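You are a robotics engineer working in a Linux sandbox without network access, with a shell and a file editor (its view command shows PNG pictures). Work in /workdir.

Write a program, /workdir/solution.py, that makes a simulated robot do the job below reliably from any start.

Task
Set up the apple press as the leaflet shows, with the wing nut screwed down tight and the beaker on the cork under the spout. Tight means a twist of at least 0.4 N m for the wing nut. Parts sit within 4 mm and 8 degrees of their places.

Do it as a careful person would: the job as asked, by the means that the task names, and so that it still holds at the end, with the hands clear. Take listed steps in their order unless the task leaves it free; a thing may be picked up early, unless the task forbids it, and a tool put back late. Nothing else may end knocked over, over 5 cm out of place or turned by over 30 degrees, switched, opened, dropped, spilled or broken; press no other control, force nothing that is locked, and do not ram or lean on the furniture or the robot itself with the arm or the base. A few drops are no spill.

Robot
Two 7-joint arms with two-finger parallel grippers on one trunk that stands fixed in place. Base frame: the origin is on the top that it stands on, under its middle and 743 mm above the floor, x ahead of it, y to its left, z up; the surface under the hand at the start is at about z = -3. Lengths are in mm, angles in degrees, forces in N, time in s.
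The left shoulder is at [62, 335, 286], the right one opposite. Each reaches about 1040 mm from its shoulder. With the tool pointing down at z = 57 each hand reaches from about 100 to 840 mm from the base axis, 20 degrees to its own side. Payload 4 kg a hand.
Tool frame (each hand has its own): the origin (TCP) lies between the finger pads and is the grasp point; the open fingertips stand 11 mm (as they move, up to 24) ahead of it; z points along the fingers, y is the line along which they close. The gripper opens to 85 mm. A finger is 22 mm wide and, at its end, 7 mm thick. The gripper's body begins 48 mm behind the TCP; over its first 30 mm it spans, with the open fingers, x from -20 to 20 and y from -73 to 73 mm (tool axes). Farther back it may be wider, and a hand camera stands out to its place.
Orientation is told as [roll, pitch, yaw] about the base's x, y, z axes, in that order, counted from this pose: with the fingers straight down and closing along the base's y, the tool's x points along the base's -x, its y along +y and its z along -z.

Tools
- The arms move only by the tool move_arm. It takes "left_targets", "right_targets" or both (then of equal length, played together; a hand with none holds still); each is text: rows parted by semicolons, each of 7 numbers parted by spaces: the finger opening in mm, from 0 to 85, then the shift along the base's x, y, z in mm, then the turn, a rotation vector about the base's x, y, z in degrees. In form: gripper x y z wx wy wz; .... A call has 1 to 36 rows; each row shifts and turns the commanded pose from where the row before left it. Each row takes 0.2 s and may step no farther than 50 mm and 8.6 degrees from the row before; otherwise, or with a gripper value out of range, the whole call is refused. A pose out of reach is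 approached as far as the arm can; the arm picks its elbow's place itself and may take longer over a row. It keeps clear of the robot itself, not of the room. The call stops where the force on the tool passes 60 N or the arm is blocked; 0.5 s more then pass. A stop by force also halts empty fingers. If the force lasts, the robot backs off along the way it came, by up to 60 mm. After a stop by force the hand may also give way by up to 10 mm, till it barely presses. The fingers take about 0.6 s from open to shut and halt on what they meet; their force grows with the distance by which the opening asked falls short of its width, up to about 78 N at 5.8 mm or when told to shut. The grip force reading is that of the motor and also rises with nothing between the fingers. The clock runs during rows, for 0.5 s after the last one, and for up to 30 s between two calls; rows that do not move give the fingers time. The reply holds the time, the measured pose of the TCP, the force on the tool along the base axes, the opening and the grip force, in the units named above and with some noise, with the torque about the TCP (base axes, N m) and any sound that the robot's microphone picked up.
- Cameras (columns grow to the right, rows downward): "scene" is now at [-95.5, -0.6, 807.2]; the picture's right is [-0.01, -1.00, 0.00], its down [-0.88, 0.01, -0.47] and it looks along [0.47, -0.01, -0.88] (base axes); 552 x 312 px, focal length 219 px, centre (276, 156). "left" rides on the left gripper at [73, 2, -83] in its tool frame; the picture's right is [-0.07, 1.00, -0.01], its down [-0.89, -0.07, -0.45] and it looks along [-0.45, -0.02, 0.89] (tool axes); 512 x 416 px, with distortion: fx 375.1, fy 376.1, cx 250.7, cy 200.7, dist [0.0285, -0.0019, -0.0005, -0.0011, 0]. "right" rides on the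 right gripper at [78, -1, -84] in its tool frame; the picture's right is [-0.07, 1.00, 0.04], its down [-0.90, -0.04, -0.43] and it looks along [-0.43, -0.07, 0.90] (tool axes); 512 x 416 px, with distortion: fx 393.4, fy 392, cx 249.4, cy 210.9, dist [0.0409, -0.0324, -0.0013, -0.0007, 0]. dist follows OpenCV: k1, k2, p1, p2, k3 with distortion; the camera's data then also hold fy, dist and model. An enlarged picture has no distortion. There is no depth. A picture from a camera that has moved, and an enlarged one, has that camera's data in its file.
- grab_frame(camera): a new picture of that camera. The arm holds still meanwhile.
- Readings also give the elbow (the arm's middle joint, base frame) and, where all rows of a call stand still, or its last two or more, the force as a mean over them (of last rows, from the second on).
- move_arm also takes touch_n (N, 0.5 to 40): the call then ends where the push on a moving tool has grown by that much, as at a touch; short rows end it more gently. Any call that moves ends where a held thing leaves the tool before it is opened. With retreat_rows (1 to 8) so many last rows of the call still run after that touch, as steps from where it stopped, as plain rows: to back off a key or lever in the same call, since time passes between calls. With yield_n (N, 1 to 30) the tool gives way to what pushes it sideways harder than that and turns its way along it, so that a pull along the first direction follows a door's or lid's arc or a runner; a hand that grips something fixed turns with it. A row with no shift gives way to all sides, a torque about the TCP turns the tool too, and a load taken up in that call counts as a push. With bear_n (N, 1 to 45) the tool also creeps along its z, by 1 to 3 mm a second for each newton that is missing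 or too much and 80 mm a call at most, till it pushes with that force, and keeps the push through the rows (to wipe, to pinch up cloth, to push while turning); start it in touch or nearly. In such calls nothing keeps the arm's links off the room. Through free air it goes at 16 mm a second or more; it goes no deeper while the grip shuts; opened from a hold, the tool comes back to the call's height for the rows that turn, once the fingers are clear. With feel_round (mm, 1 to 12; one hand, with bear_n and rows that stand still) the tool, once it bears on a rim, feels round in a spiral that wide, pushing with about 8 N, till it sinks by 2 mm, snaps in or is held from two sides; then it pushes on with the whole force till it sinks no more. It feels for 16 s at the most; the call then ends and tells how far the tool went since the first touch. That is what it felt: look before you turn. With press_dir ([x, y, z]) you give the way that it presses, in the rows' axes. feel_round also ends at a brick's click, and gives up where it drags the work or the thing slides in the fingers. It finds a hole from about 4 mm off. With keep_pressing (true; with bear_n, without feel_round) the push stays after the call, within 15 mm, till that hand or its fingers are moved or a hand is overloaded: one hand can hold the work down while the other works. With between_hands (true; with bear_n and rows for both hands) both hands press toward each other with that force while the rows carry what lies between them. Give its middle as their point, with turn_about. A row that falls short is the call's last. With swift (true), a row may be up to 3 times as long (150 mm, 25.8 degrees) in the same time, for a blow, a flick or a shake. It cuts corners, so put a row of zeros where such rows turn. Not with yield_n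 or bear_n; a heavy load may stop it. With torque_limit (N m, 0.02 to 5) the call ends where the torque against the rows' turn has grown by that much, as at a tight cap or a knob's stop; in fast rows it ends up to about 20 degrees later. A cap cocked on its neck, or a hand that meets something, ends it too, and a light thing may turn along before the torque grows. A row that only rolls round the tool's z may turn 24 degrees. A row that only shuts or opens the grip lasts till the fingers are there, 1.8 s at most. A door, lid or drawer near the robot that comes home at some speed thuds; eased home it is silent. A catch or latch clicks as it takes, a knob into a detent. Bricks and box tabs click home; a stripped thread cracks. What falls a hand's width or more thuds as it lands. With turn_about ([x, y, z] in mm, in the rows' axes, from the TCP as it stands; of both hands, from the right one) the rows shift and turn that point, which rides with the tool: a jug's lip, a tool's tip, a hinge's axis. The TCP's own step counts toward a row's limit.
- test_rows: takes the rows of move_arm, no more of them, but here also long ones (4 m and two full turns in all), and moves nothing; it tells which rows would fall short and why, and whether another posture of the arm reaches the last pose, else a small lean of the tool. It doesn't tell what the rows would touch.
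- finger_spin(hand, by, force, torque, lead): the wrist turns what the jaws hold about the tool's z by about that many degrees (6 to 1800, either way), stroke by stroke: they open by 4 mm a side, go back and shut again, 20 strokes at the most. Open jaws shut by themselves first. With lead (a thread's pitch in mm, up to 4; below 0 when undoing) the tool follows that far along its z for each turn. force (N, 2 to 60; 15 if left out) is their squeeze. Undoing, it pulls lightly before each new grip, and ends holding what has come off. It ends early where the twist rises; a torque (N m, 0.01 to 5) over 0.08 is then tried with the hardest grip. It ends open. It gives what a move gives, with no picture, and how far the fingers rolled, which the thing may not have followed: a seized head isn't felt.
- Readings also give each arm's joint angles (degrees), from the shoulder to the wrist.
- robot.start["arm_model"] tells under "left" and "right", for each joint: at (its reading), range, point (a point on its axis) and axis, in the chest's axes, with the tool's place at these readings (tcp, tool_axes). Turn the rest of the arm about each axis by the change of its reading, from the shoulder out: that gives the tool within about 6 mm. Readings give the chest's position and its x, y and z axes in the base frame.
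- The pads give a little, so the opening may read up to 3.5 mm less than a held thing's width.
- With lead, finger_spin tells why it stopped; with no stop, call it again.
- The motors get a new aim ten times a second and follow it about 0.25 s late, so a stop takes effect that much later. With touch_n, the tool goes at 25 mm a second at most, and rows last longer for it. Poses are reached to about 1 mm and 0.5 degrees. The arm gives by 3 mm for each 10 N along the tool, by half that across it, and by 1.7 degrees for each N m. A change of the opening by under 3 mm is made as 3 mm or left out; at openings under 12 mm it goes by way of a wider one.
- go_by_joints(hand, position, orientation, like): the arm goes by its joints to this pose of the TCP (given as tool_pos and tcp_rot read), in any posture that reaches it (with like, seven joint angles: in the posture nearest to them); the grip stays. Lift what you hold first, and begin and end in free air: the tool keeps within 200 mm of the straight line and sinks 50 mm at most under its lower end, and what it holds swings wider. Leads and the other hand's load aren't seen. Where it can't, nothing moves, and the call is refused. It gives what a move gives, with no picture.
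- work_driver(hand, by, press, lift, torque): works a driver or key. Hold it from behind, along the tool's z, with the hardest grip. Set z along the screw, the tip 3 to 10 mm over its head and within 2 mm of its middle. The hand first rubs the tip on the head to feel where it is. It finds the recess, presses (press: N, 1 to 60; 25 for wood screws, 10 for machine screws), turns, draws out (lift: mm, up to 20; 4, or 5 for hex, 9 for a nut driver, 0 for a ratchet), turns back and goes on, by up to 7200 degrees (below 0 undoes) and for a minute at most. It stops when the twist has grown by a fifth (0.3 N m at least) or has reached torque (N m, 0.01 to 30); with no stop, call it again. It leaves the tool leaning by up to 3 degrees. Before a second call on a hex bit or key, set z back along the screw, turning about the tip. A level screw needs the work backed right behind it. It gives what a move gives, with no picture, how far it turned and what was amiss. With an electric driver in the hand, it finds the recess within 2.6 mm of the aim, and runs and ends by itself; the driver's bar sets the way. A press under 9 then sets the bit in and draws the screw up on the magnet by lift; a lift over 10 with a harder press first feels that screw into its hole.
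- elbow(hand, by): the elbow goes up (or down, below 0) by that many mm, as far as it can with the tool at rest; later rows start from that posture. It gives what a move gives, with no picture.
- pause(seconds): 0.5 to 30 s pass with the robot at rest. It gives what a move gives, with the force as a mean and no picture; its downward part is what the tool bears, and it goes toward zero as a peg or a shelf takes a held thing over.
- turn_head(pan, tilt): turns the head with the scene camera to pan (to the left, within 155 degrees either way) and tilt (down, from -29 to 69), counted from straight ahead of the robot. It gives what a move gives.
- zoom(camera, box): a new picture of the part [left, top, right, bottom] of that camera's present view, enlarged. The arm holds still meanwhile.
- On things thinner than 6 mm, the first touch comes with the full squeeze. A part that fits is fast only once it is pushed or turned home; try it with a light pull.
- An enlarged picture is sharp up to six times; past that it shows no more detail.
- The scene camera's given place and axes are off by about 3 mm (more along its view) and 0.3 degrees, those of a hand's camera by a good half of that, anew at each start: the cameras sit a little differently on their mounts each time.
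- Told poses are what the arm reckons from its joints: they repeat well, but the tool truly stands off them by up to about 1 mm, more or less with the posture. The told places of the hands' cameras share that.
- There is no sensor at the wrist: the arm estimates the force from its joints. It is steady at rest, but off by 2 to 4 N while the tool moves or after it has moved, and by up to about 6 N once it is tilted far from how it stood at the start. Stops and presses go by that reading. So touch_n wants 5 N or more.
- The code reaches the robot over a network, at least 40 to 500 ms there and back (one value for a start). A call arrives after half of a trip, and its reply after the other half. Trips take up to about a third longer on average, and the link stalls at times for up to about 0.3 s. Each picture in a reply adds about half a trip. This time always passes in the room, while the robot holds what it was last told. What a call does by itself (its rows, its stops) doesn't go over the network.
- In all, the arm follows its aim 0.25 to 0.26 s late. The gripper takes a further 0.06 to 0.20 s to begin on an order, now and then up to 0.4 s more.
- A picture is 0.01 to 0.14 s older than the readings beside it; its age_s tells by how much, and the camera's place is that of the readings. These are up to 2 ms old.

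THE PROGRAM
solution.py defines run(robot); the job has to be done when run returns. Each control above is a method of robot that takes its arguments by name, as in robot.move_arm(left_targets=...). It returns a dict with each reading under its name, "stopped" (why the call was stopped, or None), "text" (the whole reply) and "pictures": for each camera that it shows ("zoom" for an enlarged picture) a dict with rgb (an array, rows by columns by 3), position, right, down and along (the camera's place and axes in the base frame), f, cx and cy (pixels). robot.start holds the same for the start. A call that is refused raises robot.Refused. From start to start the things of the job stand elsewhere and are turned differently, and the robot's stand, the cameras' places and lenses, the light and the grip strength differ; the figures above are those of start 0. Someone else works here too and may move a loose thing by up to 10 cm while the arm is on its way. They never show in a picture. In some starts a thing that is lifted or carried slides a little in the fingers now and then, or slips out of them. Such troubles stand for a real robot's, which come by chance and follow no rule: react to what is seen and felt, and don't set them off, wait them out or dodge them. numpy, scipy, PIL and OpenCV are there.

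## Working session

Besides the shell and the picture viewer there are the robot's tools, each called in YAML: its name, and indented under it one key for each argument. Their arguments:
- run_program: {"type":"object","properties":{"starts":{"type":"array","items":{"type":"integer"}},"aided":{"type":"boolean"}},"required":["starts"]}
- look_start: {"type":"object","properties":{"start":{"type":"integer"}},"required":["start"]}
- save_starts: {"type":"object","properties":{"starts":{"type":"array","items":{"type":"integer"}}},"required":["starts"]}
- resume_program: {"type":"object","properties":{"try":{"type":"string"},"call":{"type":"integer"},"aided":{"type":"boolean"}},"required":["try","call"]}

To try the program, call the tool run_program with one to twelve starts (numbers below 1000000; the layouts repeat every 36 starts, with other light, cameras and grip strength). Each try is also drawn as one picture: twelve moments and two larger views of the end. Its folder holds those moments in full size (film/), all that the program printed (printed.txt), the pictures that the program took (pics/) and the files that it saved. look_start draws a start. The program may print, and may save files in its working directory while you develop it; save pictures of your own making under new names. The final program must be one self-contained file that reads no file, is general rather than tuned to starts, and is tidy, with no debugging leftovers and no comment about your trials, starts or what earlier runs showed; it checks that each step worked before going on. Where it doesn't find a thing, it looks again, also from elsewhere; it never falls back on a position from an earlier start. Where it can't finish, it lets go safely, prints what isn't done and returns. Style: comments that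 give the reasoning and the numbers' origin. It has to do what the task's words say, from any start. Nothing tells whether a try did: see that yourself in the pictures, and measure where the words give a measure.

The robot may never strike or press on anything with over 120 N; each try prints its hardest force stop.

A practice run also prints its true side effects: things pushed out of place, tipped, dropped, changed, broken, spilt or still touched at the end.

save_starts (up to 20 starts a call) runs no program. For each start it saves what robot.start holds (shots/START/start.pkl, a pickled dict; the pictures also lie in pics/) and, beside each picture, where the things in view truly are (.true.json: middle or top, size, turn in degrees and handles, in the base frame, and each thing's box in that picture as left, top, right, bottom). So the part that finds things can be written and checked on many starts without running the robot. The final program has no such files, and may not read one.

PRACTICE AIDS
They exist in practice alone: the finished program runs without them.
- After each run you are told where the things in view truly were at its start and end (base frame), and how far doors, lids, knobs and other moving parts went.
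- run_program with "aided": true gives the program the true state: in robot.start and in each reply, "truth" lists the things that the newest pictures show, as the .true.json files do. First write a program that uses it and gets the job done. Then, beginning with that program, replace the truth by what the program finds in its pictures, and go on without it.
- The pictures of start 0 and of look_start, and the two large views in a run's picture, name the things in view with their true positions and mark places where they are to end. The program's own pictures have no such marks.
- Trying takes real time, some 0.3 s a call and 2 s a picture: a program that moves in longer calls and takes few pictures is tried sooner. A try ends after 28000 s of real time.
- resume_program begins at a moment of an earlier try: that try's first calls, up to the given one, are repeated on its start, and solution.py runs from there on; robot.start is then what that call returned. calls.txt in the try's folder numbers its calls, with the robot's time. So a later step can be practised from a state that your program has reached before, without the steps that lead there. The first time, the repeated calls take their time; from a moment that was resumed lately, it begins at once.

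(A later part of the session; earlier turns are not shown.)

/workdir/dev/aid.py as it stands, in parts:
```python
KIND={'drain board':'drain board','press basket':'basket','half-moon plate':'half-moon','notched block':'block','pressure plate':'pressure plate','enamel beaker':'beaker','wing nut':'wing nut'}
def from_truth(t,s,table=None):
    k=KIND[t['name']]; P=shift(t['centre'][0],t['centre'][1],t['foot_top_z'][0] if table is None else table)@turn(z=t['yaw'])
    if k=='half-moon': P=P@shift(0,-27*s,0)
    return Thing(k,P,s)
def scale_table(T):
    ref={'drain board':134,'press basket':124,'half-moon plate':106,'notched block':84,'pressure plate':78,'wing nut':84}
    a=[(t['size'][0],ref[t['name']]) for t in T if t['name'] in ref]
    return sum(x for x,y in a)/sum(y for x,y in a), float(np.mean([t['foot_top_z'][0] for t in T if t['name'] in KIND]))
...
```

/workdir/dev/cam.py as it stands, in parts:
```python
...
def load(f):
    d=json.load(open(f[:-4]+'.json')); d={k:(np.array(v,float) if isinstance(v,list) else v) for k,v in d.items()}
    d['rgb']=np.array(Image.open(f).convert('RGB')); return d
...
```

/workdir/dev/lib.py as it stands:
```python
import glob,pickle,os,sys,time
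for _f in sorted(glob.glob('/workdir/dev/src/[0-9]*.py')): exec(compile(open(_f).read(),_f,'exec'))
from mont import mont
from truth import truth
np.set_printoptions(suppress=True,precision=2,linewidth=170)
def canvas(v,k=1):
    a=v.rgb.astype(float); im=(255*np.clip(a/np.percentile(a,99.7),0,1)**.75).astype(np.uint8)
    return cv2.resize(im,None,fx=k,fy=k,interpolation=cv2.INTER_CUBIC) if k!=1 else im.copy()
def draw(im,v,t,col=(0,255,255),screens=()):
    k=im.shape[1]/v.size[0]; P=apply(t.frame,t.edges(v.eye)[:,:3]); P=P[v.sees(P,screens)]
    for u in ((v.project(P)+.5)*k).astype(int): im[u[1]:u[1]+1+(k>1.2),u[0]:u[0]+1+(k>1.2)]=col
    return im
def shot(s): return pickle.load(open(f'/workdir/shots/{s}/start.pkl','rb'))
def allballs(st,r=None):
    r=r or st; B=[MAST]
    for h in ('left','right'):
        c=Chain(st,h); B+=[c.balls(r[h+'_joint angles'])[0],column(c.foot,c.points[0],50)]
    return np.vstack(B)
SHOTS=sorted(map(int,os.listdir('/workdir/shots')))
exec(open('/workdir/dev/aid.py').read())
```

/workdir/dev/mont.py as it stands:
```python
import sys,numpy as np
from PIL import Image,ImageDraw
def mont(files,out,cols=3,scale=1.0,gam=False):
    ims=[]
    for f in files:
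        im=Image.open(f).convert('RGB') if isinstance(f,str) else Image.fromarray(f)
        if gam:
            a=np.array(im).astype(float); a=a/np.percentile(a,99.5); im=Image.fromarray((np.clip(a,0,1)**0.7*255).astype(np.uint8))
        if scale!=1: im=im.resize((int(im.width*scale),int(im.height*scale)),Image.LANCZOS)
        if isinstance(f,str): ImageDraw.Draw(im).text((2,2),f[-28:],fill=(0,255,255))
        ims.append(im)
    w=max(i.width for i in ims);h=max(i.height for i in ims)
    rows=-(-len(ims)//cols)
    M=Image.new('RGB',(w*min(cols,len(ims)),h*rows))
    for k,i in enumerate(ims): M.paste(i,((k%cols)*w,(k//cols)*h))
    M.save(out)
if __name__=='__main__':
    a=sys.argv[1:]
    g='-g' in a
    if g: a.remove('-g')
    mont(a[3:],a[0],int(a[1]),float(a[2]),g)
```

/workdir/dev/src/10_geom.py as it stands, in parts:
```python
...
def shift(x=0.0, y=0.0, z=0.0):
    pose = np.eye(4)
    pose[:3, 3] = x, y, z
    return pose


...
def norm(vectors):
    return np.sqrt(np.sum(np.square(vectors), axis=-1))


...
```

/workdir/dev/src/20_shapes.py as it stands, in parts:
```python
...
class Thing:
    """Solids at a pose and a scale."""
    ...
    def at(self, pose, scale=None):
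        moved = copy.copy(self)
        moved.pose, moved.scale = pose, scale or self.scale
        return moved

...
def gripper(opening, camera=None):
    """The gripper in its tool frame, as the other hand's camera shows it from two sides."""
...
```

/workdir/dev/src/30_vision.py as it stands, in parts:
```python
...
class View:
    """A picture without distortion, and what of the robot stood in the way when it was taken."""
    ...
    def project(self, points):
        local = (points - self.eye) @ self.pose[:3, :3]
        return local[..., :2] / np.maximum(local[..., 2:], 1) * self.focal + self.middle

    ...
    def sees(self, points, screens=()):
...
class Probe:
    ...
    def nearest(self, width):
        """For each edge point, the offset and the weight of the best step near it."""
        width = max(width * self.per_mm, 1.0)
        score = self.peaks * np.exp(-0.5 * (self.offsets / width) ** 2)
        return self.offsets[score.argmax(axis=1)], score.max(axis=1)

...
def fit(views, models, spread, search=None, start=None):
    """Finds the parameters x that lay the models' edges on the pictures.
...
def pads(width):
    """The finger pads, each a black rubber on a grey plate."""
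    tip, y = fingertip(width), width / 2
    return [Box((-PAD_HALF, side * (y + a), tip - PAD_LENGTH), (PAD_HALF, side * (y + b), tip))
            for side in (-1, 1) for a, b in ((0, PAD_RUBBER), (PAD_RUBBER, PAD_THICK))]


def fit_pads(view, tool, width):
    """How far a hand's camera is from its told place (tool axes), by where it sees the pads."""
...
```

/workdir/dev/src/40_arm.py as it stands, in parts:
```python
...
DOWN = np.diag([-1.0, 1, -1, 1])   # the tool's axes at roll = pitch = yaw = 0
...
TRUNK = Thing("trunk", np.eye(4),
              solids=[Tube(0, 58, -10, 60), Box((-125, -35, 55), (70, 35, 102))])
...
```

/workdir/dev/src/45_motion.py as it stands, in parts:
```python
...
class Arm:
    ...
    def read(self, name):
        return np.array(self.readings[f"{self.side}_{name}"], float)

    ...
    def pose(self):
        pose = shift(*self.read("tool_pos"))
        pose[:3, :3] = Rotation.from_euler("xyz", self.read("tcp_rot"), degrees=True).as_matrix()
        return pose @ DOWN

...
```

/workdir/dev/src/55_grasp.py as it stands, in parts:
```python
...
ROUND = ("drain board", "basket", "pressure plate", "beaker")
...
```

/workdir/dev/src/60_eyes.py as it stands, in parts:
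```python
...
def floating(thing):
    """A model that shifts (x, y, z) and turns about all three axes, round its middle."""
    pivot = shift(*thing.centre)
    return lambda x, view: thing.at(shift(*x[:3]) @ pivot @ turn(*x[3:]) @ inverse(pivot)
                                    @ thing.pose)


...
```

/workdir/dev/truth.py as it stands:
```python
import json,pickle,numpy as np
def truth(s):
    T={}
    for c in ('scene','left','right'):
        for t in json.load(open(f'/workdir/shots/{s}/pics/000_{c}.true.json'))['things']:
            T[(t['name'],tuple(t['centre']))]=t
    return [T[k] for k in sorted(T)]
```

```bash
cd /workdir/runs; grep -v "^  pic" 012_start6/say.txt | cut -c1-150 | sed -n '10,45p' | grep "#"; grep -v "^  pic\|^  #\|^left\|^right" 012_start13/say.txt | cut -c1-150 | sed -n '30,70p' | grep -v "^fit\|^ \|^width"; tail -2 012_start13/say.txt; cd ../dev; cat > t.py <<'E'
from lib import *
for n in (6,13,22):
    L=pickle.load(open(f'../runs/012_start{n}/log.pkl','rb')); print(open(f'../runs/012_start{n}/calls.txt').read().splitlines()[-1][:400])
    last=L['start']
    for name,k,o in L['calls']:
        if name=='go_by_joints':
            h=k['hand']; q0=np.array(last[h+'_joint angles']); q=np.array(o[h+'_joint angles'])
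            print(h[0],(q-q0).round().astype(int),'err',np.abs(q-k['like']).max().round(1),'t',round(o['time']-last['time'],1),end=' | ')
        if 'time' in o and 'left_joint angles' in o: last=o
    print('\nlast',last['left_joint angles'],last['right_joint angles'])
E
python3 t.py
```

```text
  #14 t25 go l [493.7 334.5 303.8] F [ 0.4 -0.6  0.2] T [0.06, 0.14, 0.0] w 85.1 0.0 
  #15 t28 go l [252.5 570.6 258.1] F [ 0.3 -0.2  0.3] T [-0.01, 0.18, 0.11] w 85.1 0.0 
  #16 t31 go r [ 515.2 -354.   222.6] F [-1.7 -1.7 -1.2] T [0.02, -0.08, 0.06] w 29.9 0.1 
  #17 t34 go r [455.5  44.7  95.5] F [-0.4 -0.5 -1.9] T [-0.08, -0.19, -0.03] w 29.9 0.1 
  #18 t35 mo r [455.6  44.7  95.7] F [-0.2 -1.  -2. ] T [0.03, -0.2, -0.02] w 50.8 0.0 
  #20 t37 mo r [478.4  16.2  49.6] F [-1.1 -2.1 -2.3] T [0.02, -0.11, 0.29] w 51.3 0.1 
  #21 t38 mo r [489.5   1.3  26.1] F [-1.4 -0.1 -1.1] T [-0.19, -0.2, 0.13] w 51.3 0.0 
  #23 t41 mo r [489.4   1.1  26.1] F [-2.  -0.2 -0.2] T [-0.18, -0.11, 0.12] w 26.8 23.5 
  #24 t42 mo r [489.5   0.7 116.5] F [-0.7 -0.6 -3.1] T [-0.26, -0.16, 0.24] w 19.6 0.2 stopped in row 4 (right hand): the held thing left the tool; t
  #26 t44 go r [464.3 -16.8 303.2] F [-1.2 -2.1 -2.5] T [0.06, -0.28, 0.26] w 19.6 0.0 
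  #27 t46 go r [323.4 -56.4 313.7] F [ 0.2 -2.1 -2. ] T [0.02, 0.15, 0.18] w 19.6 0.2 
  #29 t54 mo r [323.7 -56.8 133.3] F [-0.6 -0.5 -1.2] T [-0.13, 0.0, 0.05] w 19.6 0.0 
  #30 t56 mo r [323.8 -56.4  97.9] F [ 0.6  0.2 -2. ] T [-0.17, 0.04, 0.11] w 19.6 0.2 
  #32 t58 mo r [323.8 -56.3  98. ] F [ 0.6  0.2 -1.9] T [-0.19, 0.05, 0.12] w 34.3 0.0 
  #33 t59 mo r [298.6  -6.7 173.5] F [-0.5 -1.8 -3.1] T [-0.12, -0.19, 0.14] w 34.3 0.0 
  #35 t66 go r [240.8 176.2 139.5] F [-1.2 -2.2 -1.8] T [0.24, -0.13, -0.18] w 34.3 0.1 
  #36 t67 mo r [240.8 176.2 139.5] F [-1.1 -2.2 -1.8] T [0.22, -0.11, -0.21] w 29.7 0.0 
  #38 t68 mo r [203.5 183.2  94.3] F [-0.2 -0.4 -0.7] T [-0.07, -0.02, -0.03] w 29.7 0.2 
  #39 t70 mo r [184.3 187.6  71.4] F [ 0.5 -0.9 -0.3] T [0.06, 0.1, -0.06] w 29.7 0.0 
  #41 t77 mo r [184.1 187.3  71.7] F [-0.7  0.8  0.3] T [-0.02, 0.02, -0.16] w 8.4 4.3 
  #42 t78 mo r [184.4 187.1 122.1] F [-0.6 -1.  -0.6] T [0.06, -0.09, -0.08] w 0.0 23.0 stopped in row 3 (right hand): the held thing left the tool; t
short 4.3
inhand [-0.3  0.7  0.3  2.8 -0.3  0.2] 0.71 0.72
time: 156.0
short -0.2
inhand [ 0.6 -0.2  1.4  0.7  0.8  0.2] 0.8 0.7
placed [ 4.3 -1.6  0.7  0.5  0.9 -2.2] 0.95 0.64 [355.3 -10.4 146.2] -90 [([358.0, -14.0, 148.0], -93.0, 0)]
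== half-moon left 0.5 2.4
inhand [-0.8 -2.4 -1.3  0.4  0.8  0.5] 0.91 0.72
inhand [ 0.9 -2.2 -1.6  0.1  0.9  0.5] 0.92 0.65
target [306.5  21.4 172.7]
short 0.7
inhand [ 1.1 -0.2 -0.2 -1.1 -0.4 -1.7] 0.82 0.69
placed [-0.4 -4.3 -1.9 -0.6  0.2 -0.3] 0.96 0.58 [303.4 -10.1 146.2] 90 [([304.0, -10.0, 148.0], 90.0, 0)]
== block right 0.5 0.9
inhand [ 0.4  1.8 -1.5  0.5  0.3 -0.1] 0.94 0.86
inhand [ 1.7  0.2 -0.8 -0.9 -0.1 -0.2] 0.96 0.87
target [297.8 -32.8 185.8]
short 1.8
inhand [-0.5 -0.  -1.1 -0.5 -1.9  0. ] 0.91 0.8
placed [ 1.   0.2 -0.  -0.4  1.8  0. ] 0.9 1.0 [329.2 -33.  163.5] 180 [([328.0, -32.0, 165.0], 0.0, 0)]
== block left 0.5 1.5
inhand [-0.8  2.6 -1.7 -0.  -0.4  0. ] 0.93 0.79
inhand [ 1.6 -0.3 -0.9  0.3 -0.1  0.1] 0.91 0.87
target [298.1  12.8 185.8]
short 0.9
inhand [ 1.8  0.1 -2.2 -0.2 -1.1 -0.1] 0.94 0.88
placed [ 2.7 -0.5 -0.3 -0.   0.5 -0.1] 0.96 1.0 [329.5  12.6 163.5] 180 [([332.0, 13.0, 165.0], 180.0, 0)]
== block right 0.5 1.2
inhand [-1.6 -1.  -0.3 -0.7  0.2  0.7] 0.96 0.87
Refused: it found no way there; nothing moved

62 112.1 s zoom
r [-62   7  15  12  -2 -18 -10] err 1.3 t 3.7 | l [ 18   4 -12   6  11  -8   0] err 1.2 t 1.6 | l [ 16  23  21 -38 -11  21 -97] err 1.3 t 5.8 | l [ -5  -6  24  10 -19 -10 -79] err 0.2 t 4.9 | l [-47 -14  -1  27   7 -13  35] err 0.6 t 3.7 | l [-43 -15   2  27   7 -13  35] err 4.4 t 2.8 | r [ 52  26   1 -14  11  -2 -41] err 0.6 t 3.1 | r [ 50  25  -3 -14  14  -2 -43] err 2.8 t 3.0 | r [  1 -16  -1  -7   2  20   9] err 1.9 t 2.1 | r [ 11 -10  -2  15  -3   7 -20] err 0.9 t 1.8 | r [-17  14  12 -18 -70  10 -80] err 3.4 t 6.9 | r [  0 -16   1   0   6  11  -9] err 2.2 t 1.9 | r [-35 -19   3   9   1   0 -17] err 1.7 t 2.3 | r [-34 -11 -11 -37  43  19  12] err 1.6 t 3.9 | l [ 71  58  24 -44  -7  22  19] err 3.1 t 3.9 | 
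last [36.4, 57.6, 43.0, 80.3, -6.7, 77.9, 54.1] [-10.9, 17.3, 13.0, 64.5, -3.8, 98.7, -30.6]
136 297.6 s zoom
r [-61   3  27  -6  -3   4 -36] err 0.5 t 3.9 | l [ 13  -2 -12  13   4 -20   3] err 0.9 t 2.2 | l [  30   26   24  -37    7   28 -108] err 0.5 t 7.0 | l [-12   0  19  -1 -23   3 -77] err 0.9 t 5.5 | l [-41  22  -1  14 -22 -15   6] err 0.5 t 4.0 | l [  4 -15  -1 -14   0  23 -19] err 1.0 t 3.1 | l [16 -5 -4 10  1 -6 -1] err 0.7 t 1.7 | l [-34  -7   7  -1  12  -4  14] err 0.5 t 5.4 | l [-34  -7   7  -2  12  -3  14] err 1.1 t 3.3 | r [ 48   6  -1  30  -3 -35 -67] err 1.1 t 4.5 | r [ 33  43 -17 -38 -38  18 -97] err 0.2 t 5.9 | r [-20 -34  14  18   0   2 -25] err 1.4 t 3.4 | r [-2  2  0  7 -1 -5  7] err 1.9 t 1.3 | r [ 14  36  -1 -48 -12 -21 -47] err 0.8 t 4.7 | r [-24 -65 -23  73  16   2  24] err 1.7 t 4.8 | r [-52  -3  34 -14  46  13  24] err 5.5 t 5.1 | l [ 31   8 -12   5 -17 -13 -29] err 1.2 t 3.2 | l [ 32   8 -11   4 -18 -12 -29] err 1.0 t 2.5 | l [  8 -12   2   0   2   6 -13] err 0.1 t 2.5 | l [-13 -38   5  33  -4   5  -3] err 1.7 t 2.7 | l [-27  22   8 -48  49  24  59] err 1.5 t 5.3 | r [  4  33 -28   3 -33  -2  23] err 1.0 t 2.6 | r [ 60 -27 -65  -7  90  11  93] err 1.7 t 8.3 | r [-92 -13  70 -29 -54  15 -36] err 12.7 t 6.7 | l [ 75   2 -21 -18  10  18  -4] err 0.6 t 4.4 | l [ 7 30 -2  6  2  4  2] err 0.4 t 2.3 | l [  0 -26  -3  14  13  10  29] err 0.5 t 3.3 | l [-11 -15 -11  15  25 -32  58] err 3.5 t 3.9 | l [-56 -26  62   2 -46   5 -43] err 2.0 t 4.9 | r [ 41  37 -19  18  23 -19  -2] err 0.2 t 2.9 | 
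last [3.2, -13.0, 24.1, 120.1, 5.6, 71.9, 12.4] [-9.5, 35.5, -4.1, 119.6, 25.4, 60.9, 13.7]
65 135.8 s zoom
l [-10 -44  22  17  30  16  13] err 1.4 t 3.1 | r [ 26  -4  -8  23  10 -23 -22] err 3.2 t 2.2 | r [  6  26  20 -39 -12  25 -90] err 1.1 t 6.2 | r [-16 -10   6  17 -13 -11 -82] err 1.1 t 5.8 | r [-56 -10  -9  20   7 -13  -7] err 1.6 t 4.8 | r [-51 -10  -5  20   7 -13  -7] err 6.7 t 3.5 | l [ 14  53   0 -12 -13 -28 -44] err 0.2 t 3.4 | l [ 12  52  -3 -12 -10 -28 -47] err 3.2 t 3.4 | l [ 21 -36 -21  -5  17  48 -14] err 2.5 t 4.3 | l [  6   5  -3   2  -4  -2 -11] err 3.5 t 1.6 | l [  6 -15  -3  -2  -1  18  -1] err 2.0 t 3.3 | l [-38  -1  16  -1  -9  -7  10] err 0.4 t 2.7 | l [ -3  15  -3   5  -3 -19  -4] err 1.6 t 2.0 | l [  2 -11  -2 -16   3  27   4] err 2.8 t 3.3 | l [ 20   1 -18  -8  10  -7  27] err 2.9 t 2.4 | l [-5 -7  0 -9  0 12 11] err 1.0 t 2.7 | l [-37   3  16  28  38 -62  27] err 1.3 t 4.2 | l [-37   3  16  28  39 -61  26] err 3.0 t 4.1 | 
last [1.5, 21.4, 30.2, 131.9, 110.2, -31.6, 112.8] [-54.9, 4.0, 1.3, 111.8, -0.4, 64.4, -66.6]
```

```bash
cd /workdir/dev; cat >> lib.py <<'E'
def toolof(r,c):
    T=shift(*r[c+'_tool_pos']); T[:3,:3]=Rotation.from_euler('xyz',r[c+'_tcp_rot'],degrees=True).as_matrix(); return T@DOWN
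def load(n): return pickle.load(open(glob.glob(f'/workdir/runs/{n}/log.pkl')[0],'rb'))
def mk(t): return t and Thing(*t)
def vw(p,error=None):
    return View(p['camera'],p['pic'],p['error'] if error is None else error,p['balls'],[TRUNK] if p['tool'] is None else [gripper(round(p['width'])).at(p['tool'])])
E
cat > t.py <<'E'
from lib import *
def und(p):
    K=np.array([[p['f'],0,p['cx']-.5],[0,p['fy'],p['cy']-.5],[0,0,1]]); N=K.copy(); N[1,1]=N[0,0]
    return dict(p,rgb=cv2.undistort(p['rgb'],K,np.array(p['dist']),None,N))
D=[]
def one(n,st,c,p,T,w):
    e,res=fit_pads(View(c,p),T,w); e2,r2=fit_pads(View(c,und(st['pictures'][c])),toolof(st,c),st[c+'_gripper_width'])
    print(n,c,w,e,res.x[3].round(2),'|',st[c+'_gripper_width'],e2-e,r2.x[3].round(2),round(r2.support,2)); D.append(e2-e)
for n in range(6):
    L=load(f'011_start{n}')
    for name,c,p,r in L['pics']:
        if name=='pads': one(n,L['start'],c,p,toolof(r,c),r[c+'_gripper_width'])
for n in (6,13,22):
    L=load(f'012_start{n}')
    for p in L['pics']:
        if p['tag']=='calibrate': one(n,L['start'],p['camera'],p['pic'],p['tool'],p['width'])
    print({t['name'][:9]:t['size'] for t in L['start']['truth']})
print(np.median(D,0),np.std(D,0))
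E
python3 t.py
```

```text
0 left 30.1 [ 1.39 -0.44 -1.24] -0.08 | 85.1 [ 0.24  0.02 -0.59] 0.32 0.87
0 right 30.7 [-0.45 -1.39  3.57] 0.15 | 85.1 [-0.34  0.04 -8.99] 0.13 0.7
1 left 30.0 [ 1.4   2.25 -0.88] -0.03 | 85.2 [ 0.16 -0.05 -0.49] 0.15 0.91
1 right 30.5 [0.18 1.69 1.06] 0.12 | 85.2 [ 0.22  0.01 -0.56] 0.29 0.86
2 left 30.0 [ 0.8  -0.12 -5.25] 0.01 | 85.1 [ 0.08  0.08 -0.5 ] 0.31 0.81
2 right 29.6 [0.68 1.45 1.38] 0.18 | 85.1 [ 0.04  0.03 -0.36] 0.32 0.83
3 left 30.0 [ 0.77  0.32 -1.2 ] 0.01 | 85.2 [ 0.19  0.13 -0.68] 0.25 0.88
3 right 30.8 [-0.82  1.51  2.21] 0.09 | 85.2 [ 0.19 -0.16 -0.63] 0.38 0.87
4 left 30.0 [0.91 1.15 1.29] 0.11 | 85.2 [ 0.28  0.05 -0.72] 0.2 0.92
4 right 29.5 [0.35 0.07 1.09] 0.09 | 85.2 [ 0.32 -0.09 -0.59] 0.15 0.9
5 left 30.0 [ 0.43  1.65 -0.02] 0.11 | 85.0 [-0.1   0.08  0.45] 0.07 0.88
5 right 30.4 [ 0.82  2.81 -1.14] 0.09 | 85.0 [ 0.22  0.1  -0.5 ] 0.17 0.87
6 left 29.7 [-0.51 -1.01  1.04] 0.23 | 85.1 [-0.27  0.03 -0.18] 0.42 0.86
6 right 29.9 [-0.12  0.37  2.84] 0.17 | 85.1 [-0.13 -0.08 -0.04] 0.14 0.9
{'drain boa': [131.0, 131.0, 21.0], 'press bas': [121.0, 121.0, 68.0], 'half-moon': [103.0, 51.0, 23.0], 'notched b': [82.0, 20.0, 20.0], 'pressure ': [76.0, 76.0, 20.0], 'enamel be': [55.0, 55.0, 51.0], 'wing nut': [82.0, 25.0, 23.0]}
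13 left 30.5 [-1.05 -0.16 -1.31] 0.15 | 85.3 [-0.1   0.03 -0.36] 0.21 0.91
13 right 30.0 [0.85 1.27 0.57] 0.14 | 85.3 [ 0.09 -0.16 -0.31] 0.22 0.84
{'drain boa': [129.0, 129.0, 21.0], 'press bas': [119.0, 119.0, 67.0], 'half-moon': [101.0, 50.0, 23.0], 'notched b': [81.0, 19.0, 19.0], 'pressure ': [75.0, 75.0, 19.0], 'enamel be': [54.0, 54.0, 50.0], 'wing nut': [81.0, 25.0, 23.0]}
22 left 29.4 [-0.31  0.71 -1.92] 0.21 | 85.2 [ 0.3  -0.03 -0.44] 0.18 0.86
22 right 29.4 [ 1.03  1.55 -0.4 ] 0.2 | 85.2 [ 0.28 -0.01 -0.75] 0.23 0.87
{'drain boa': [140.0, 140.0, 23.0], 'press bas': [130.0, 130.0, 73.0], 'half-moon': [110.0, 54.0, 25.0], 'notched b': [88.0, 21.0, 21.0], 'pressure ': [82.0, 82.0, 21.0], 'enamel be': [59.0, 59.0, 54.0], 'wing nut': [88.0, 27.0, 25.0]}
[ 0.17  0.02 -0.5 ] [0.2  0.08 1.98]
```

```bash
cd /workdir/dev; cat > t.py <<'E'
from lib import *
L=load('012_start13'); s,table=scale_table(L['start']['truth']); ims=[]
for i,p in enumerate(L['pics']):
    if p['tag']!='work': continue
    v=vw(p); C=[from_truth(t,s) for t in p['truth'] if t['name'] in KIND]
    t=min(C,key=lambda t:np.abs(np.r_[v.project(t.points).min(0)+v.project(t.points).max(0)-v.size]).sum()+abs(np.ptp(v.project(t.points),axis=0).max()-380))
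    scr=[mk(p['press'])]+[c for c in C if c is not t]
    r=fit([v],[(floating(t),scr)],(3,3,3,2,2,2 if t.kind not in ROUND else 1e-3),search=(1,1,1,1,1,0))
    print(i,p['camera'][0],t.kind[:6],'cam axes',(r.x[:3]@v.pose[:3,:3]).round(1),r.x[3:].round(1),'d',round(norm(t.centre-v.eye)),round(r.support,2))
    ims.append(draw(canvas(v,1.3),v,floating(t)(r.x,v),screens=scr))
mont([ims[k] for k in (0,2,5,6,8,10,12,14,24)],'v.png',3,0.85)
E
python3 t.py
```

```text
Traceback (most recent call last):
  File "/workdir/dev/t.py", line 8, in <module>
    r=fit([v],[(floating(t),scr)],(3,3,3,2,2,2 if t.kind not in ROUND else 1e-3),search=(1,1,1,1,1,0))
  File "/workdir/dev/src/30_vision.py", line 124, in fit
    probes = probe(4 * part * search.max())
  File "/workdir/dev/src/30_vision.py", line 119, in probe
    probes = [Probe(view, place, x, screens, reach)
              ~~~~~^^^^^^^^^^^^^^^^^^^^^^^^^^^^^^^^
  File "/workdir/dev/src/30_vision.py", line 60, in __init__
    seen = view.sees(apply(thing.frame, edges[:, :3]), screens)
  File "/workdir/dev/src/30_vision.py", line 48, in sees
    seen[seen] = ~screen.hides(points[seen], self.eye)
                  ^^^^^^^^^^^^
AttributeError: 'NoneType' object has no attribute 'hides'
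```

View /workdir/dev/v.png

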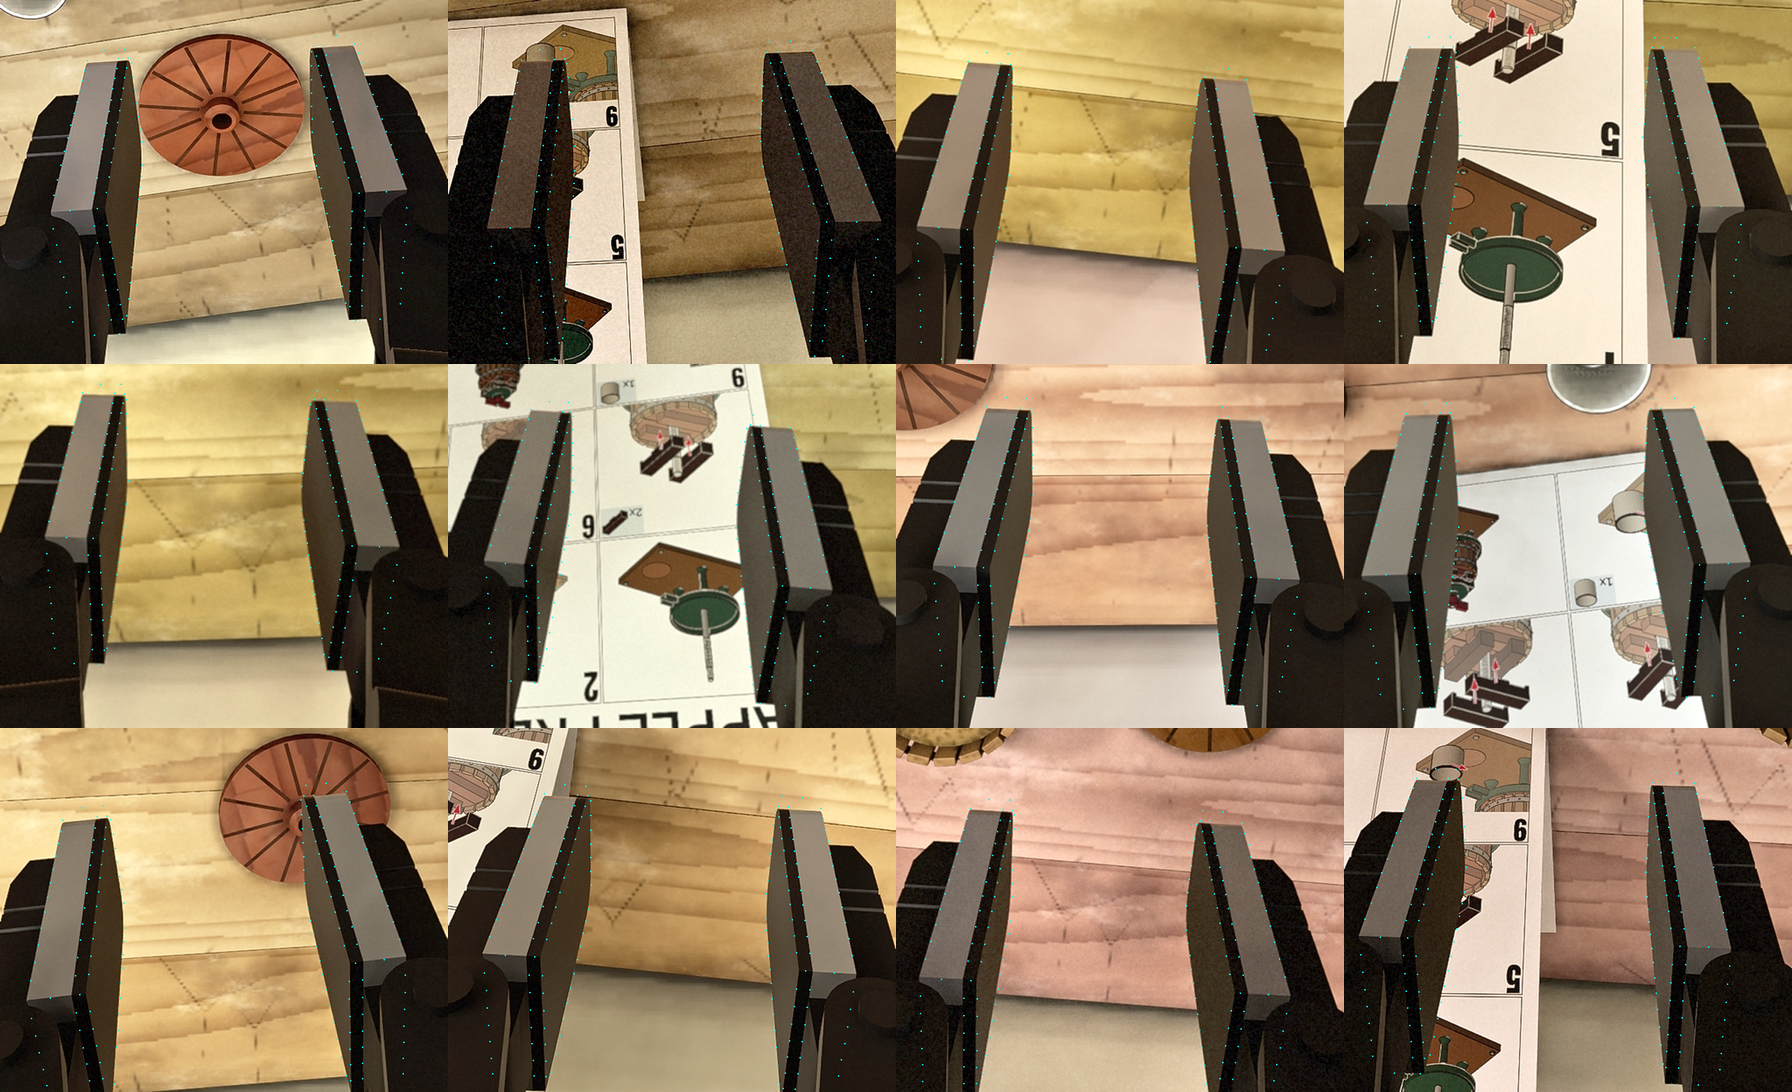

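```bash
cd /workdir/dev; rm v.png; sed -i "s/if p\['tag'\]!='work': continue/if p['tag']!='work' or not i: continue/" t.py; python3 t.py
```

```text
6 l drain  cam axes [-0.4 -0.5  3.6] [-0.1  0.1  0. ] d 210 0.85
7 l drain  cam axes [-0.1 -0.6  3.2] [-0.1  0.1  0. ] d 128 0.87
11 l drain  cam axes [-0.5 -0.8  3.6] [-0.1  0.3  0. ] d 210 0.91
12 r basket cam axes [ 0.6 -1.   0.5] [ 0.   0.1 -0. ] d 234 0.7
13 r basket cam axes [ 0. -1.  1.] [ 0.3 -0.1 -0. ] d 153 0.79
17 r basket cam axes [-1.1 -1.3 -0.2] [ 0.2 -0.2 -0. ] d 231 0.72
18 r half-m cam axes [-1.7  0.   2.7] [0.3 0.3 0.4] d 234 0.92
19 r half-m cam axes [-1.2  0.1  1.6] [0.5 0.1 0.3] d 154 0.91
24 r half-m cam axes [-1.7  0.5  0.8] [0.5 0.5 0.4] d 232 0.95
25 l half-m cam axes [-1.1 -0.6  4.9] [-0.3 -0.4 -0.5] d 278 0.94
26 l half-m cam axes [-0.8 -1.3  2.7] [-1.2  0.8 -0.5] d 150 0.81
30 l half-m cam axes [ 0.   0.6 -0.1] [1.4 0.  0. ] d 231 0.82
31 r block cam axes [-0.3 -0.   2.8] [ 0.3  0.4 -0.3] d 232 0.96
32 r block cam axes [-0.3 -0.7  0.1] [ 0.7 -0.4 -0.4] d 153 0.94
36 r block cam axes [-0.9  0.   3.5] [-0.5 -0.4 -0.4] d 230 0.94
37 l block cam axes [-0.1 -1.   2.4] [0.1 0.1 0.1] d 229 0.96
38 l block cam axes [ 0.2 -0.7  3.6] [0.3 0.1 0.1] d 150 0.98
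42 l block cam axes [-1.  -1.4  2.2] [ 0.4 -0.6 -0.4] d 230 0.92
43 r block cam axes [-0.1  0.2  3.8] [ 0.6  0.6 -0.3] d 231 0.95
44 r block cam axes [-0.2  0.7  2.9] [-0.4  0.  -0. ] d 153 0.97Traceback (most recent call last):
  File "/workdir/dev/t.py", line 11, in <module>
    mont([ims[k] for k in (0,2,5,6,8,10,12,14,24)],'v.png',3,0.85)
          ~~~^^^
IndexError: list index out of range
```

View /workdir/dev/v.png

```text
The path /workdir/dev/v.png does not exist. Please provide a valid path.
```

```bash
cd /workdir/dev; sed -i "s/(0,2,5,6,8,10,12,14,24)/(0,1,4,5,7,8,11,13,17)/" t.py; python3 t.py >/dev/null; for n in 6 22; do sed "s/start13/start$n/; /^mont/d" t.py > t2.py; python3 t2.py; done
```

```text
6 r drain  cam axes [ 0.5  0.6 -1.8] [ 0.1 -0.  -0. ] d 208 0.83
7 r drain  cam axes [ 0.4  0.7 -1.5] [ 0.1 -0.1  0. ] d 126 0.86
11 r pressu cam axes [-0.5  0.3 -0. ] [ 0.2  0.8 -0. ] d 445 0.69
12 r basket cam axes [-0.   0.3 -1.1] [-0.  0. -0.] d 229 0.76
13 r basket cam axes [-0.3  1.  -0.8] [ 0.  -0.1 -0. ] d 148 0.85
17 r basket cam axes [-0.3  0.9  0.2] [ 0.2 -0.1 -0. ] d 494 0.79
18 l half-m cam axes [ 0.6 -1.   2.2] [ 0.6 -0.2  0.5] d 227 0.93
19 l half-m cam axes [ 0.1 -0.3  1.1] [0.4 0.1 0.6] d 146 0.94
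6 l drain  cam axes [ 0.3 -0.1  1.8] [-0.1 -0.1  0. ] d 208 0.84
7 l drain  cam axes [ 0.5 -0.4  1.9] [-0.1 -0.   0. ] d 126 0.88
11 l drain  cam axes [ 0.3 -0.3  1.1] [ 0.1 -0.2 -0. ] d 208 0.84
12 l basket cam axes [-0.  -0.4  1.8] [ 0.2 -0.1 -0. ] d 233 0.75
13 l basket cam axes [ 0.2 -0.4  1.7] [-0.1  0.2 -0. ] d 152 0.76
17 l basket cam axes [-0.5 -0.7  0.3] [-0.6  0.5 -0. ] d 256 0.68
18 l half-m cam axes [-0.1  0.2  2.3] [0.4 0.5 0. ] d 227 0.94
19 l half-m cam axes [0.2 0.  2.3] [-0.1 -0.3 -0. ] d 149 0.95
```

View /workdir/dev/v.png

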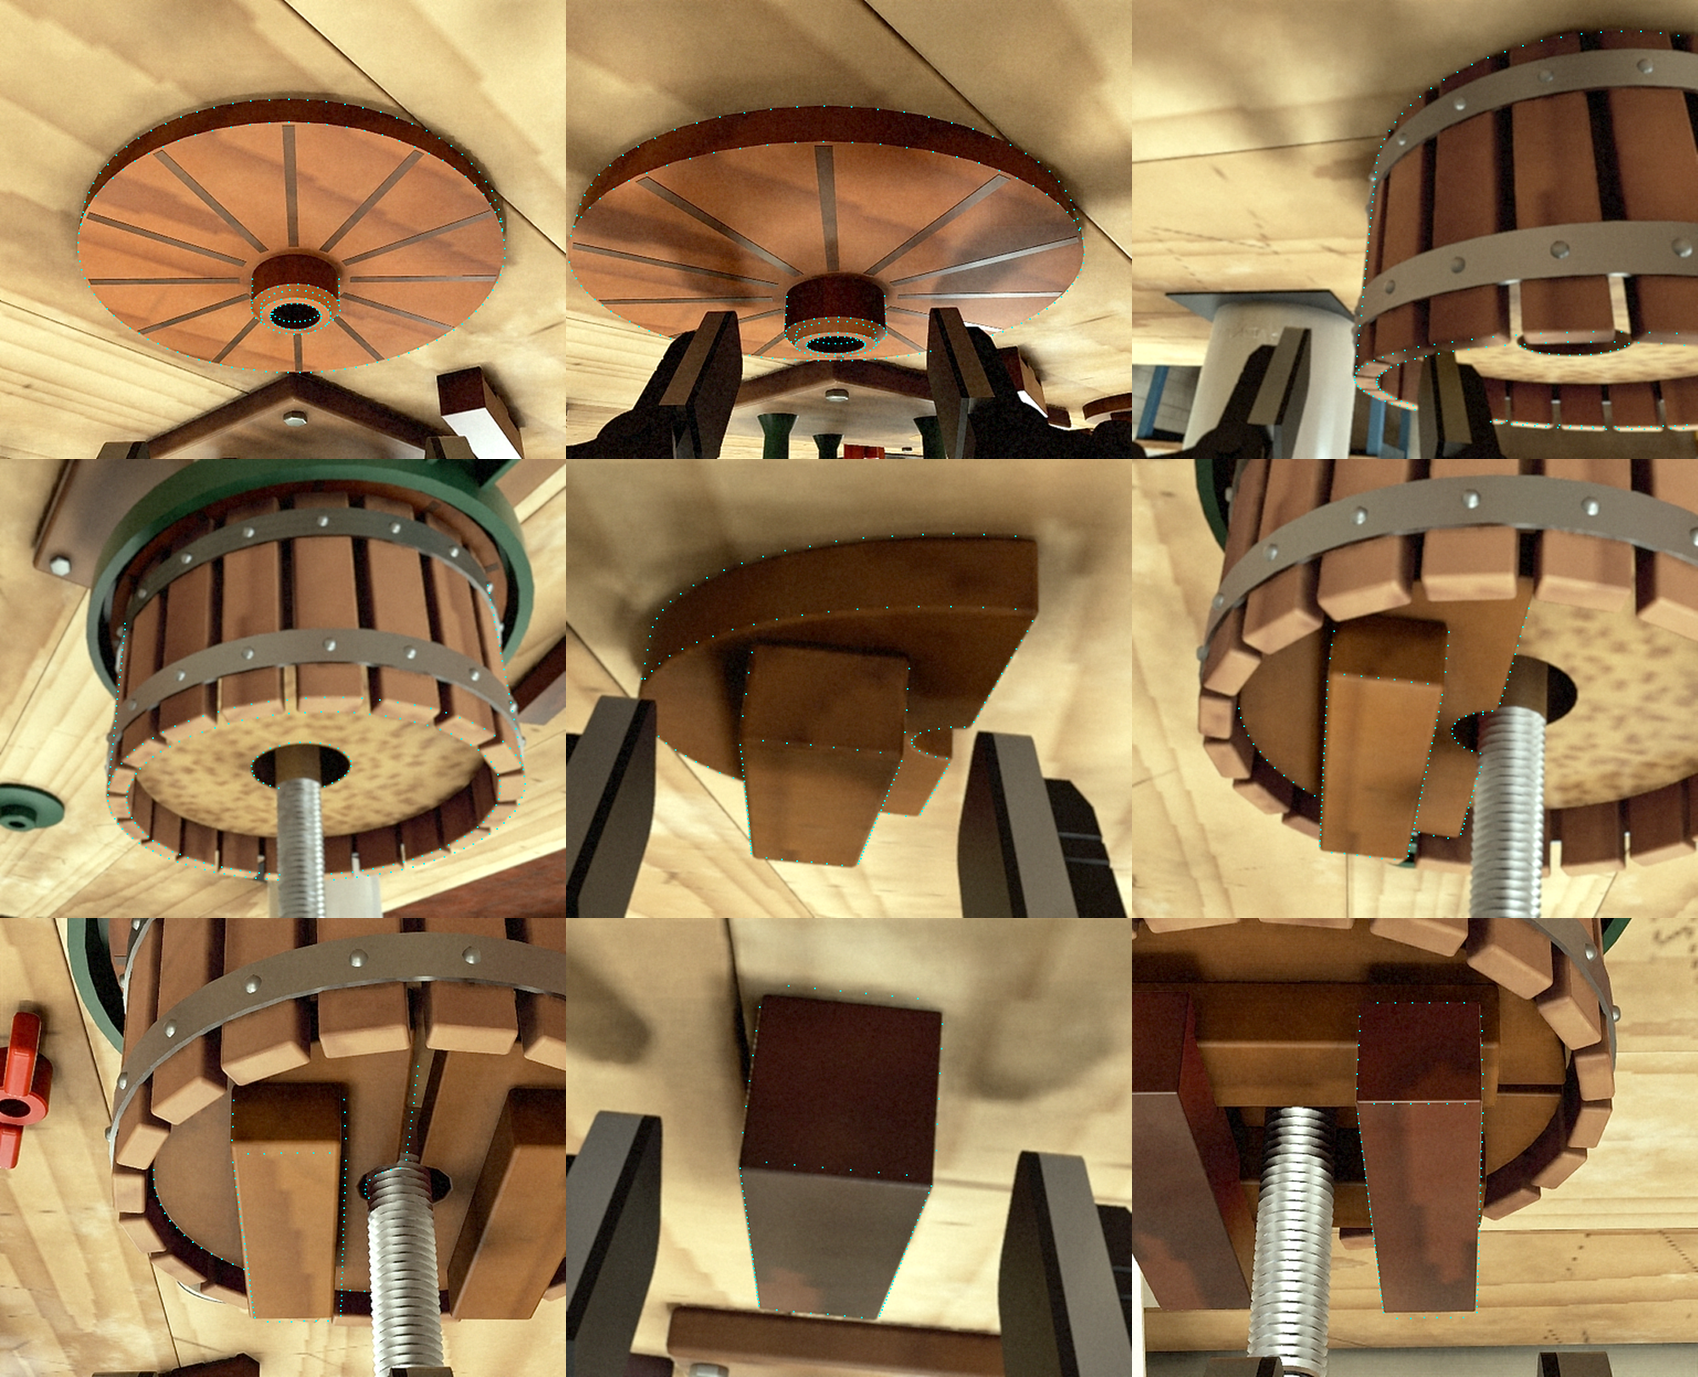

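```bash
cd /workdir/dev; cat > t.py <<'E'
from lib import *
for n in (13,6,22):
  L=load(f'012_start{n}'); s,table=scale_table(L['start']['truth'])
  for i,p in enumerate(L['pics']):
    if p['tool'] is None or p['held']: continue
    v=vw(p); v.hands=[]; v.balls=None
    if v.sees(Thing('h',p['tool'],solids=pads(p['width'])).points).mean()>0.45:
        e,r=fit_pads(v,p['tool'],p['width']); print(n,i,p['camera'],'f',round(v.focal),v.middle,'w',p['width'],'resid',e,r.x[3].round(2),round(r.support,2))
  # start pictures: whole-view fit of camera shift and focal scale against truth
  def und(p):
    K=np.array([[p['f'],0,p['cx']-.5],[0,p['fy'],p['cy']-.5],[0,0,1]]); N=K.copy(); N[1,1]=N[0,0]
    return dict(p,rgb=cv2.undistort(p['rgb'],K,np.array(p['dist']),None,N))
  for i in (6,7,12,13):
    p=L['pics'][i]; out=[]
    for k in (0.97,0.985,1,1.015,1.03):
        v=vw(p); v.focal*=k; t=[from_truth(t,s) for t in p['truth'] if t['name']==('drain board' if i<10 else 'press basket')][0]
        r=fit([v],[(floating(t),())],(5,5,5,.01,.01,1e-3),search=(2,2,2,0,0,0)); q=r.probes[0]; o,w=q.nearest(.6)
        out.append('%.3f: %s rms %.2f'%(k,r.x[:3].round(1),np.sqrt((o*o*w).sum()/w.sum())))
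    print('   ',i,p['camera'][0],' '.join(out))
E
python3 t.py
```

```text
13 1 left f 820 [333.6 -25.8] w 30.5 resid [-1.05 -0.16 -1.31] 0.15 0.95
13 2 right f 857 [284.8 -28.9] w 30.0 resid [0.85 1.27 0.57] 0.14 0.91
13 7 left f 429 [274.  221.2] w 51.3 resid [-0.19  0.27 -3.53] -0.02 0.95
13 13 right f 446 [226.4 228.7] w 30.0 resid [ 0.2   0.11 -0.01] 0.12 0.9
13 19 right f 892 [251.6  80.1] w 41.6 resid [0.34 0.05 1.4 ] 0.1 0.96
13 26 left f 823 [303.1 113. ] w 40.8 resid [-0.91  0.03 -2.17] 0.05 0.97
13 32 right f 1016 [277.3  22.1] w 40.8 resid [0.33 0.01 2.14] 0.11 0.95
13 38 left f 956 [336.4  42.7] w 40.8 resid [ 0.03  0.23 -2.76] 0.11 0.96
13 44 right f 1017 [274.8  21.5] w 40.8 resid [-0.02  0.04  0.26] 0.14 0.96
    6 l 0.970: [1.  1.7 0.5] rms 0.62 0.985: [-0.5 -0.1 -0.8] rms 0.59 1.000: [-2.1 -1.8 -2.1] rms 0.61 1.015: [-3.7 -3.6 -3.5] rms 0.64 1.030: [-2.3 -2.9 -2.7] rms 1.15
    7 l 0.970: [ 0.1  0.3 -0.4] rms 0.83 0.985: [-0.8 -0.7 -1.2] rms 0.76 1.000: [-1.6 -1.7 -2.1] rms 0.73 1.015: [-2.6 -2.7 -2.9] rms 0.75 1.030: [-0.5 -0.1  0.4] rms 1.26
    12 r 0.970: [ 5.  -2.   1.5] rms 0.98 0.985: [ 2.6 -1.2  0.2] rms 0.98 1.000: [ 0.2 -0.4 -1.1] rms 1.01 1.015: [-2.2  0.4 -2.3] rms 1.02 1.030: [-4.2  1.3 -3.5] rms 1.05
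    13 r 0.970: [ 3.8 -1.2  0.7] rms 1.08 0.985: [ 1.8 -0.6 -0.1] rms 1.09 1.000: [-0.1 -0.  -1. ] rms 1.05 1.015: [-1.7  0.4 -1.7] rms 1.08 1.030: [-2.9  0.8 -2.4] rms 1.07
6 1 left f 778 [173.6  20.6] w 29.7 resid [-0.51 -1.01  1.04] 0.23 0.92
6 2 right f 793 [219.2 -18. ] w 29.9 resid [-0.12  0.37  2.84] 0.17 0.94
6 7 right f 406 [254.2 200.2] w 51.3 resid [0.76 0.22 0.18] 0.13 0.94
6 13 right f 465 [198.8 222.9] w 29.7 resid [0.45 0.18 0.47] 0.06 0.94
6 19 left f 783 [186.8 195.5] w 42.0 resid [-0.56  0.08 -0.96] 0.15 0.95
    6 r 0.970: [-3.   5.   4.5] rms 0.63 0.985: [-1.7  3.1  3. ] rms 0.59 1.000: [-0.3  1.2  1.4] rms 0.60 1.015: [ 1.  -0.6 -0.1] rms 0.63 1.030: [ 2.3 -2.5 -1.6] rms 0.71
    7 r 0.970: [-1.6  3.   3.3] rms 0.73 0.985: [-0.9  2.   2.4] rms 0.68 1.000: [-0.2  0.9  1.5] rms 0.66 1.015: [ 0.6 -0.1  0.5] rms 0.80 1.030: [ 1.3 -1.1 -0.3] rms 0.92
    12 r 0.970: [ 5.7 -1.1  3.9] rms 0.93 0.985: [ 3.3 -0.6  2.4] rms 0.93 1.000: [ 1.  -0.1  0.9] rms 0.97 1.015: [-1.3  0.5 -0.6] rms 1.01 1.030: [-3.5  1.  -2. ] rms 1.05
    13 r 0.970: [ 3.9 -0.5  3.1] rms 1.00 0.985: [ 2.  -0.1  2.2] rms 0.94 1.000: [0.4 0.2 1.3] rms 0.97 1.015: [-1.1  0.5  0.5] rms 1.05 1.030: [-2.6  0.8 -0.5] rms 1.15
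22 1 left f 793 [298.8 -41.4] w 29.4 resid [-0.31  0.71 -1.92] 0.21 0.9
22 2 right f 788 [261.5 -28.5] w 29.4 resid [ 1.03  1.55 -0.4 ] 0.2 0.88
22 7 left f 379 [266.5 209.3] w 53.6 resid [ 0.3  -0.05 -1.39] 0.2 0.92
22 13 left f 410 [221.2 216.5] w 30.4 resid [ 0.58 -0.17 -1.52] 0.13 0.93
22 19 left f 668 [276.2  78.3] w 43.1 resid [ 0.4  -0.03 -1.26] 0.08 0.92
    6 l 0.970: [-1.6 -2.7  1.7] rms 0.58 0.985: [-0.6 -0.5  0.3] rms 0.52 1.000: [ 0.4  1.6 -1. ] rms 0.53 1.015: [ 1.4  3.7 -2.3] rms 0.56 1.030: [ 2.3  5.8 -3.7] rms 0.64
    7 l 0.970: [-0.9 -0.6  0.4] rms 0.73 0.985: [-0.3  0.5 -0.4] rms 0.66 1.000: [ 0.2  1.6 -1.2] rms 0.68 1.015: [ 0.8  2.7 -2. ] rms 0.70 1.030: [ 1.3  3.9 -2.8] rms 0.81
    12 l 0.970: [ 0.9 -3.5  2.6] rms 0.83 0.985: [ 0.4 -1.2  0.6] rms 0.81 1.000: [-0.2  1.  -1.3] rms 0.81 1.015: [-0.7  3.3 -3.3] rms 0.85 1.030: [-0.9  5.2 -4.9] rms 0.92
    13 l 0.970: [ 0.4 -2.3  1.2] rms 1.05 0.985: [-0.  -0.6 -0.1] rms 1.00 1.000: [-0.4  1.  -1.4] rms 0.95 1.015: [-0.7  2.7 -2.7] rms 0.98 1.030: [-0.9  4.  -3.6] rms 1.08
```

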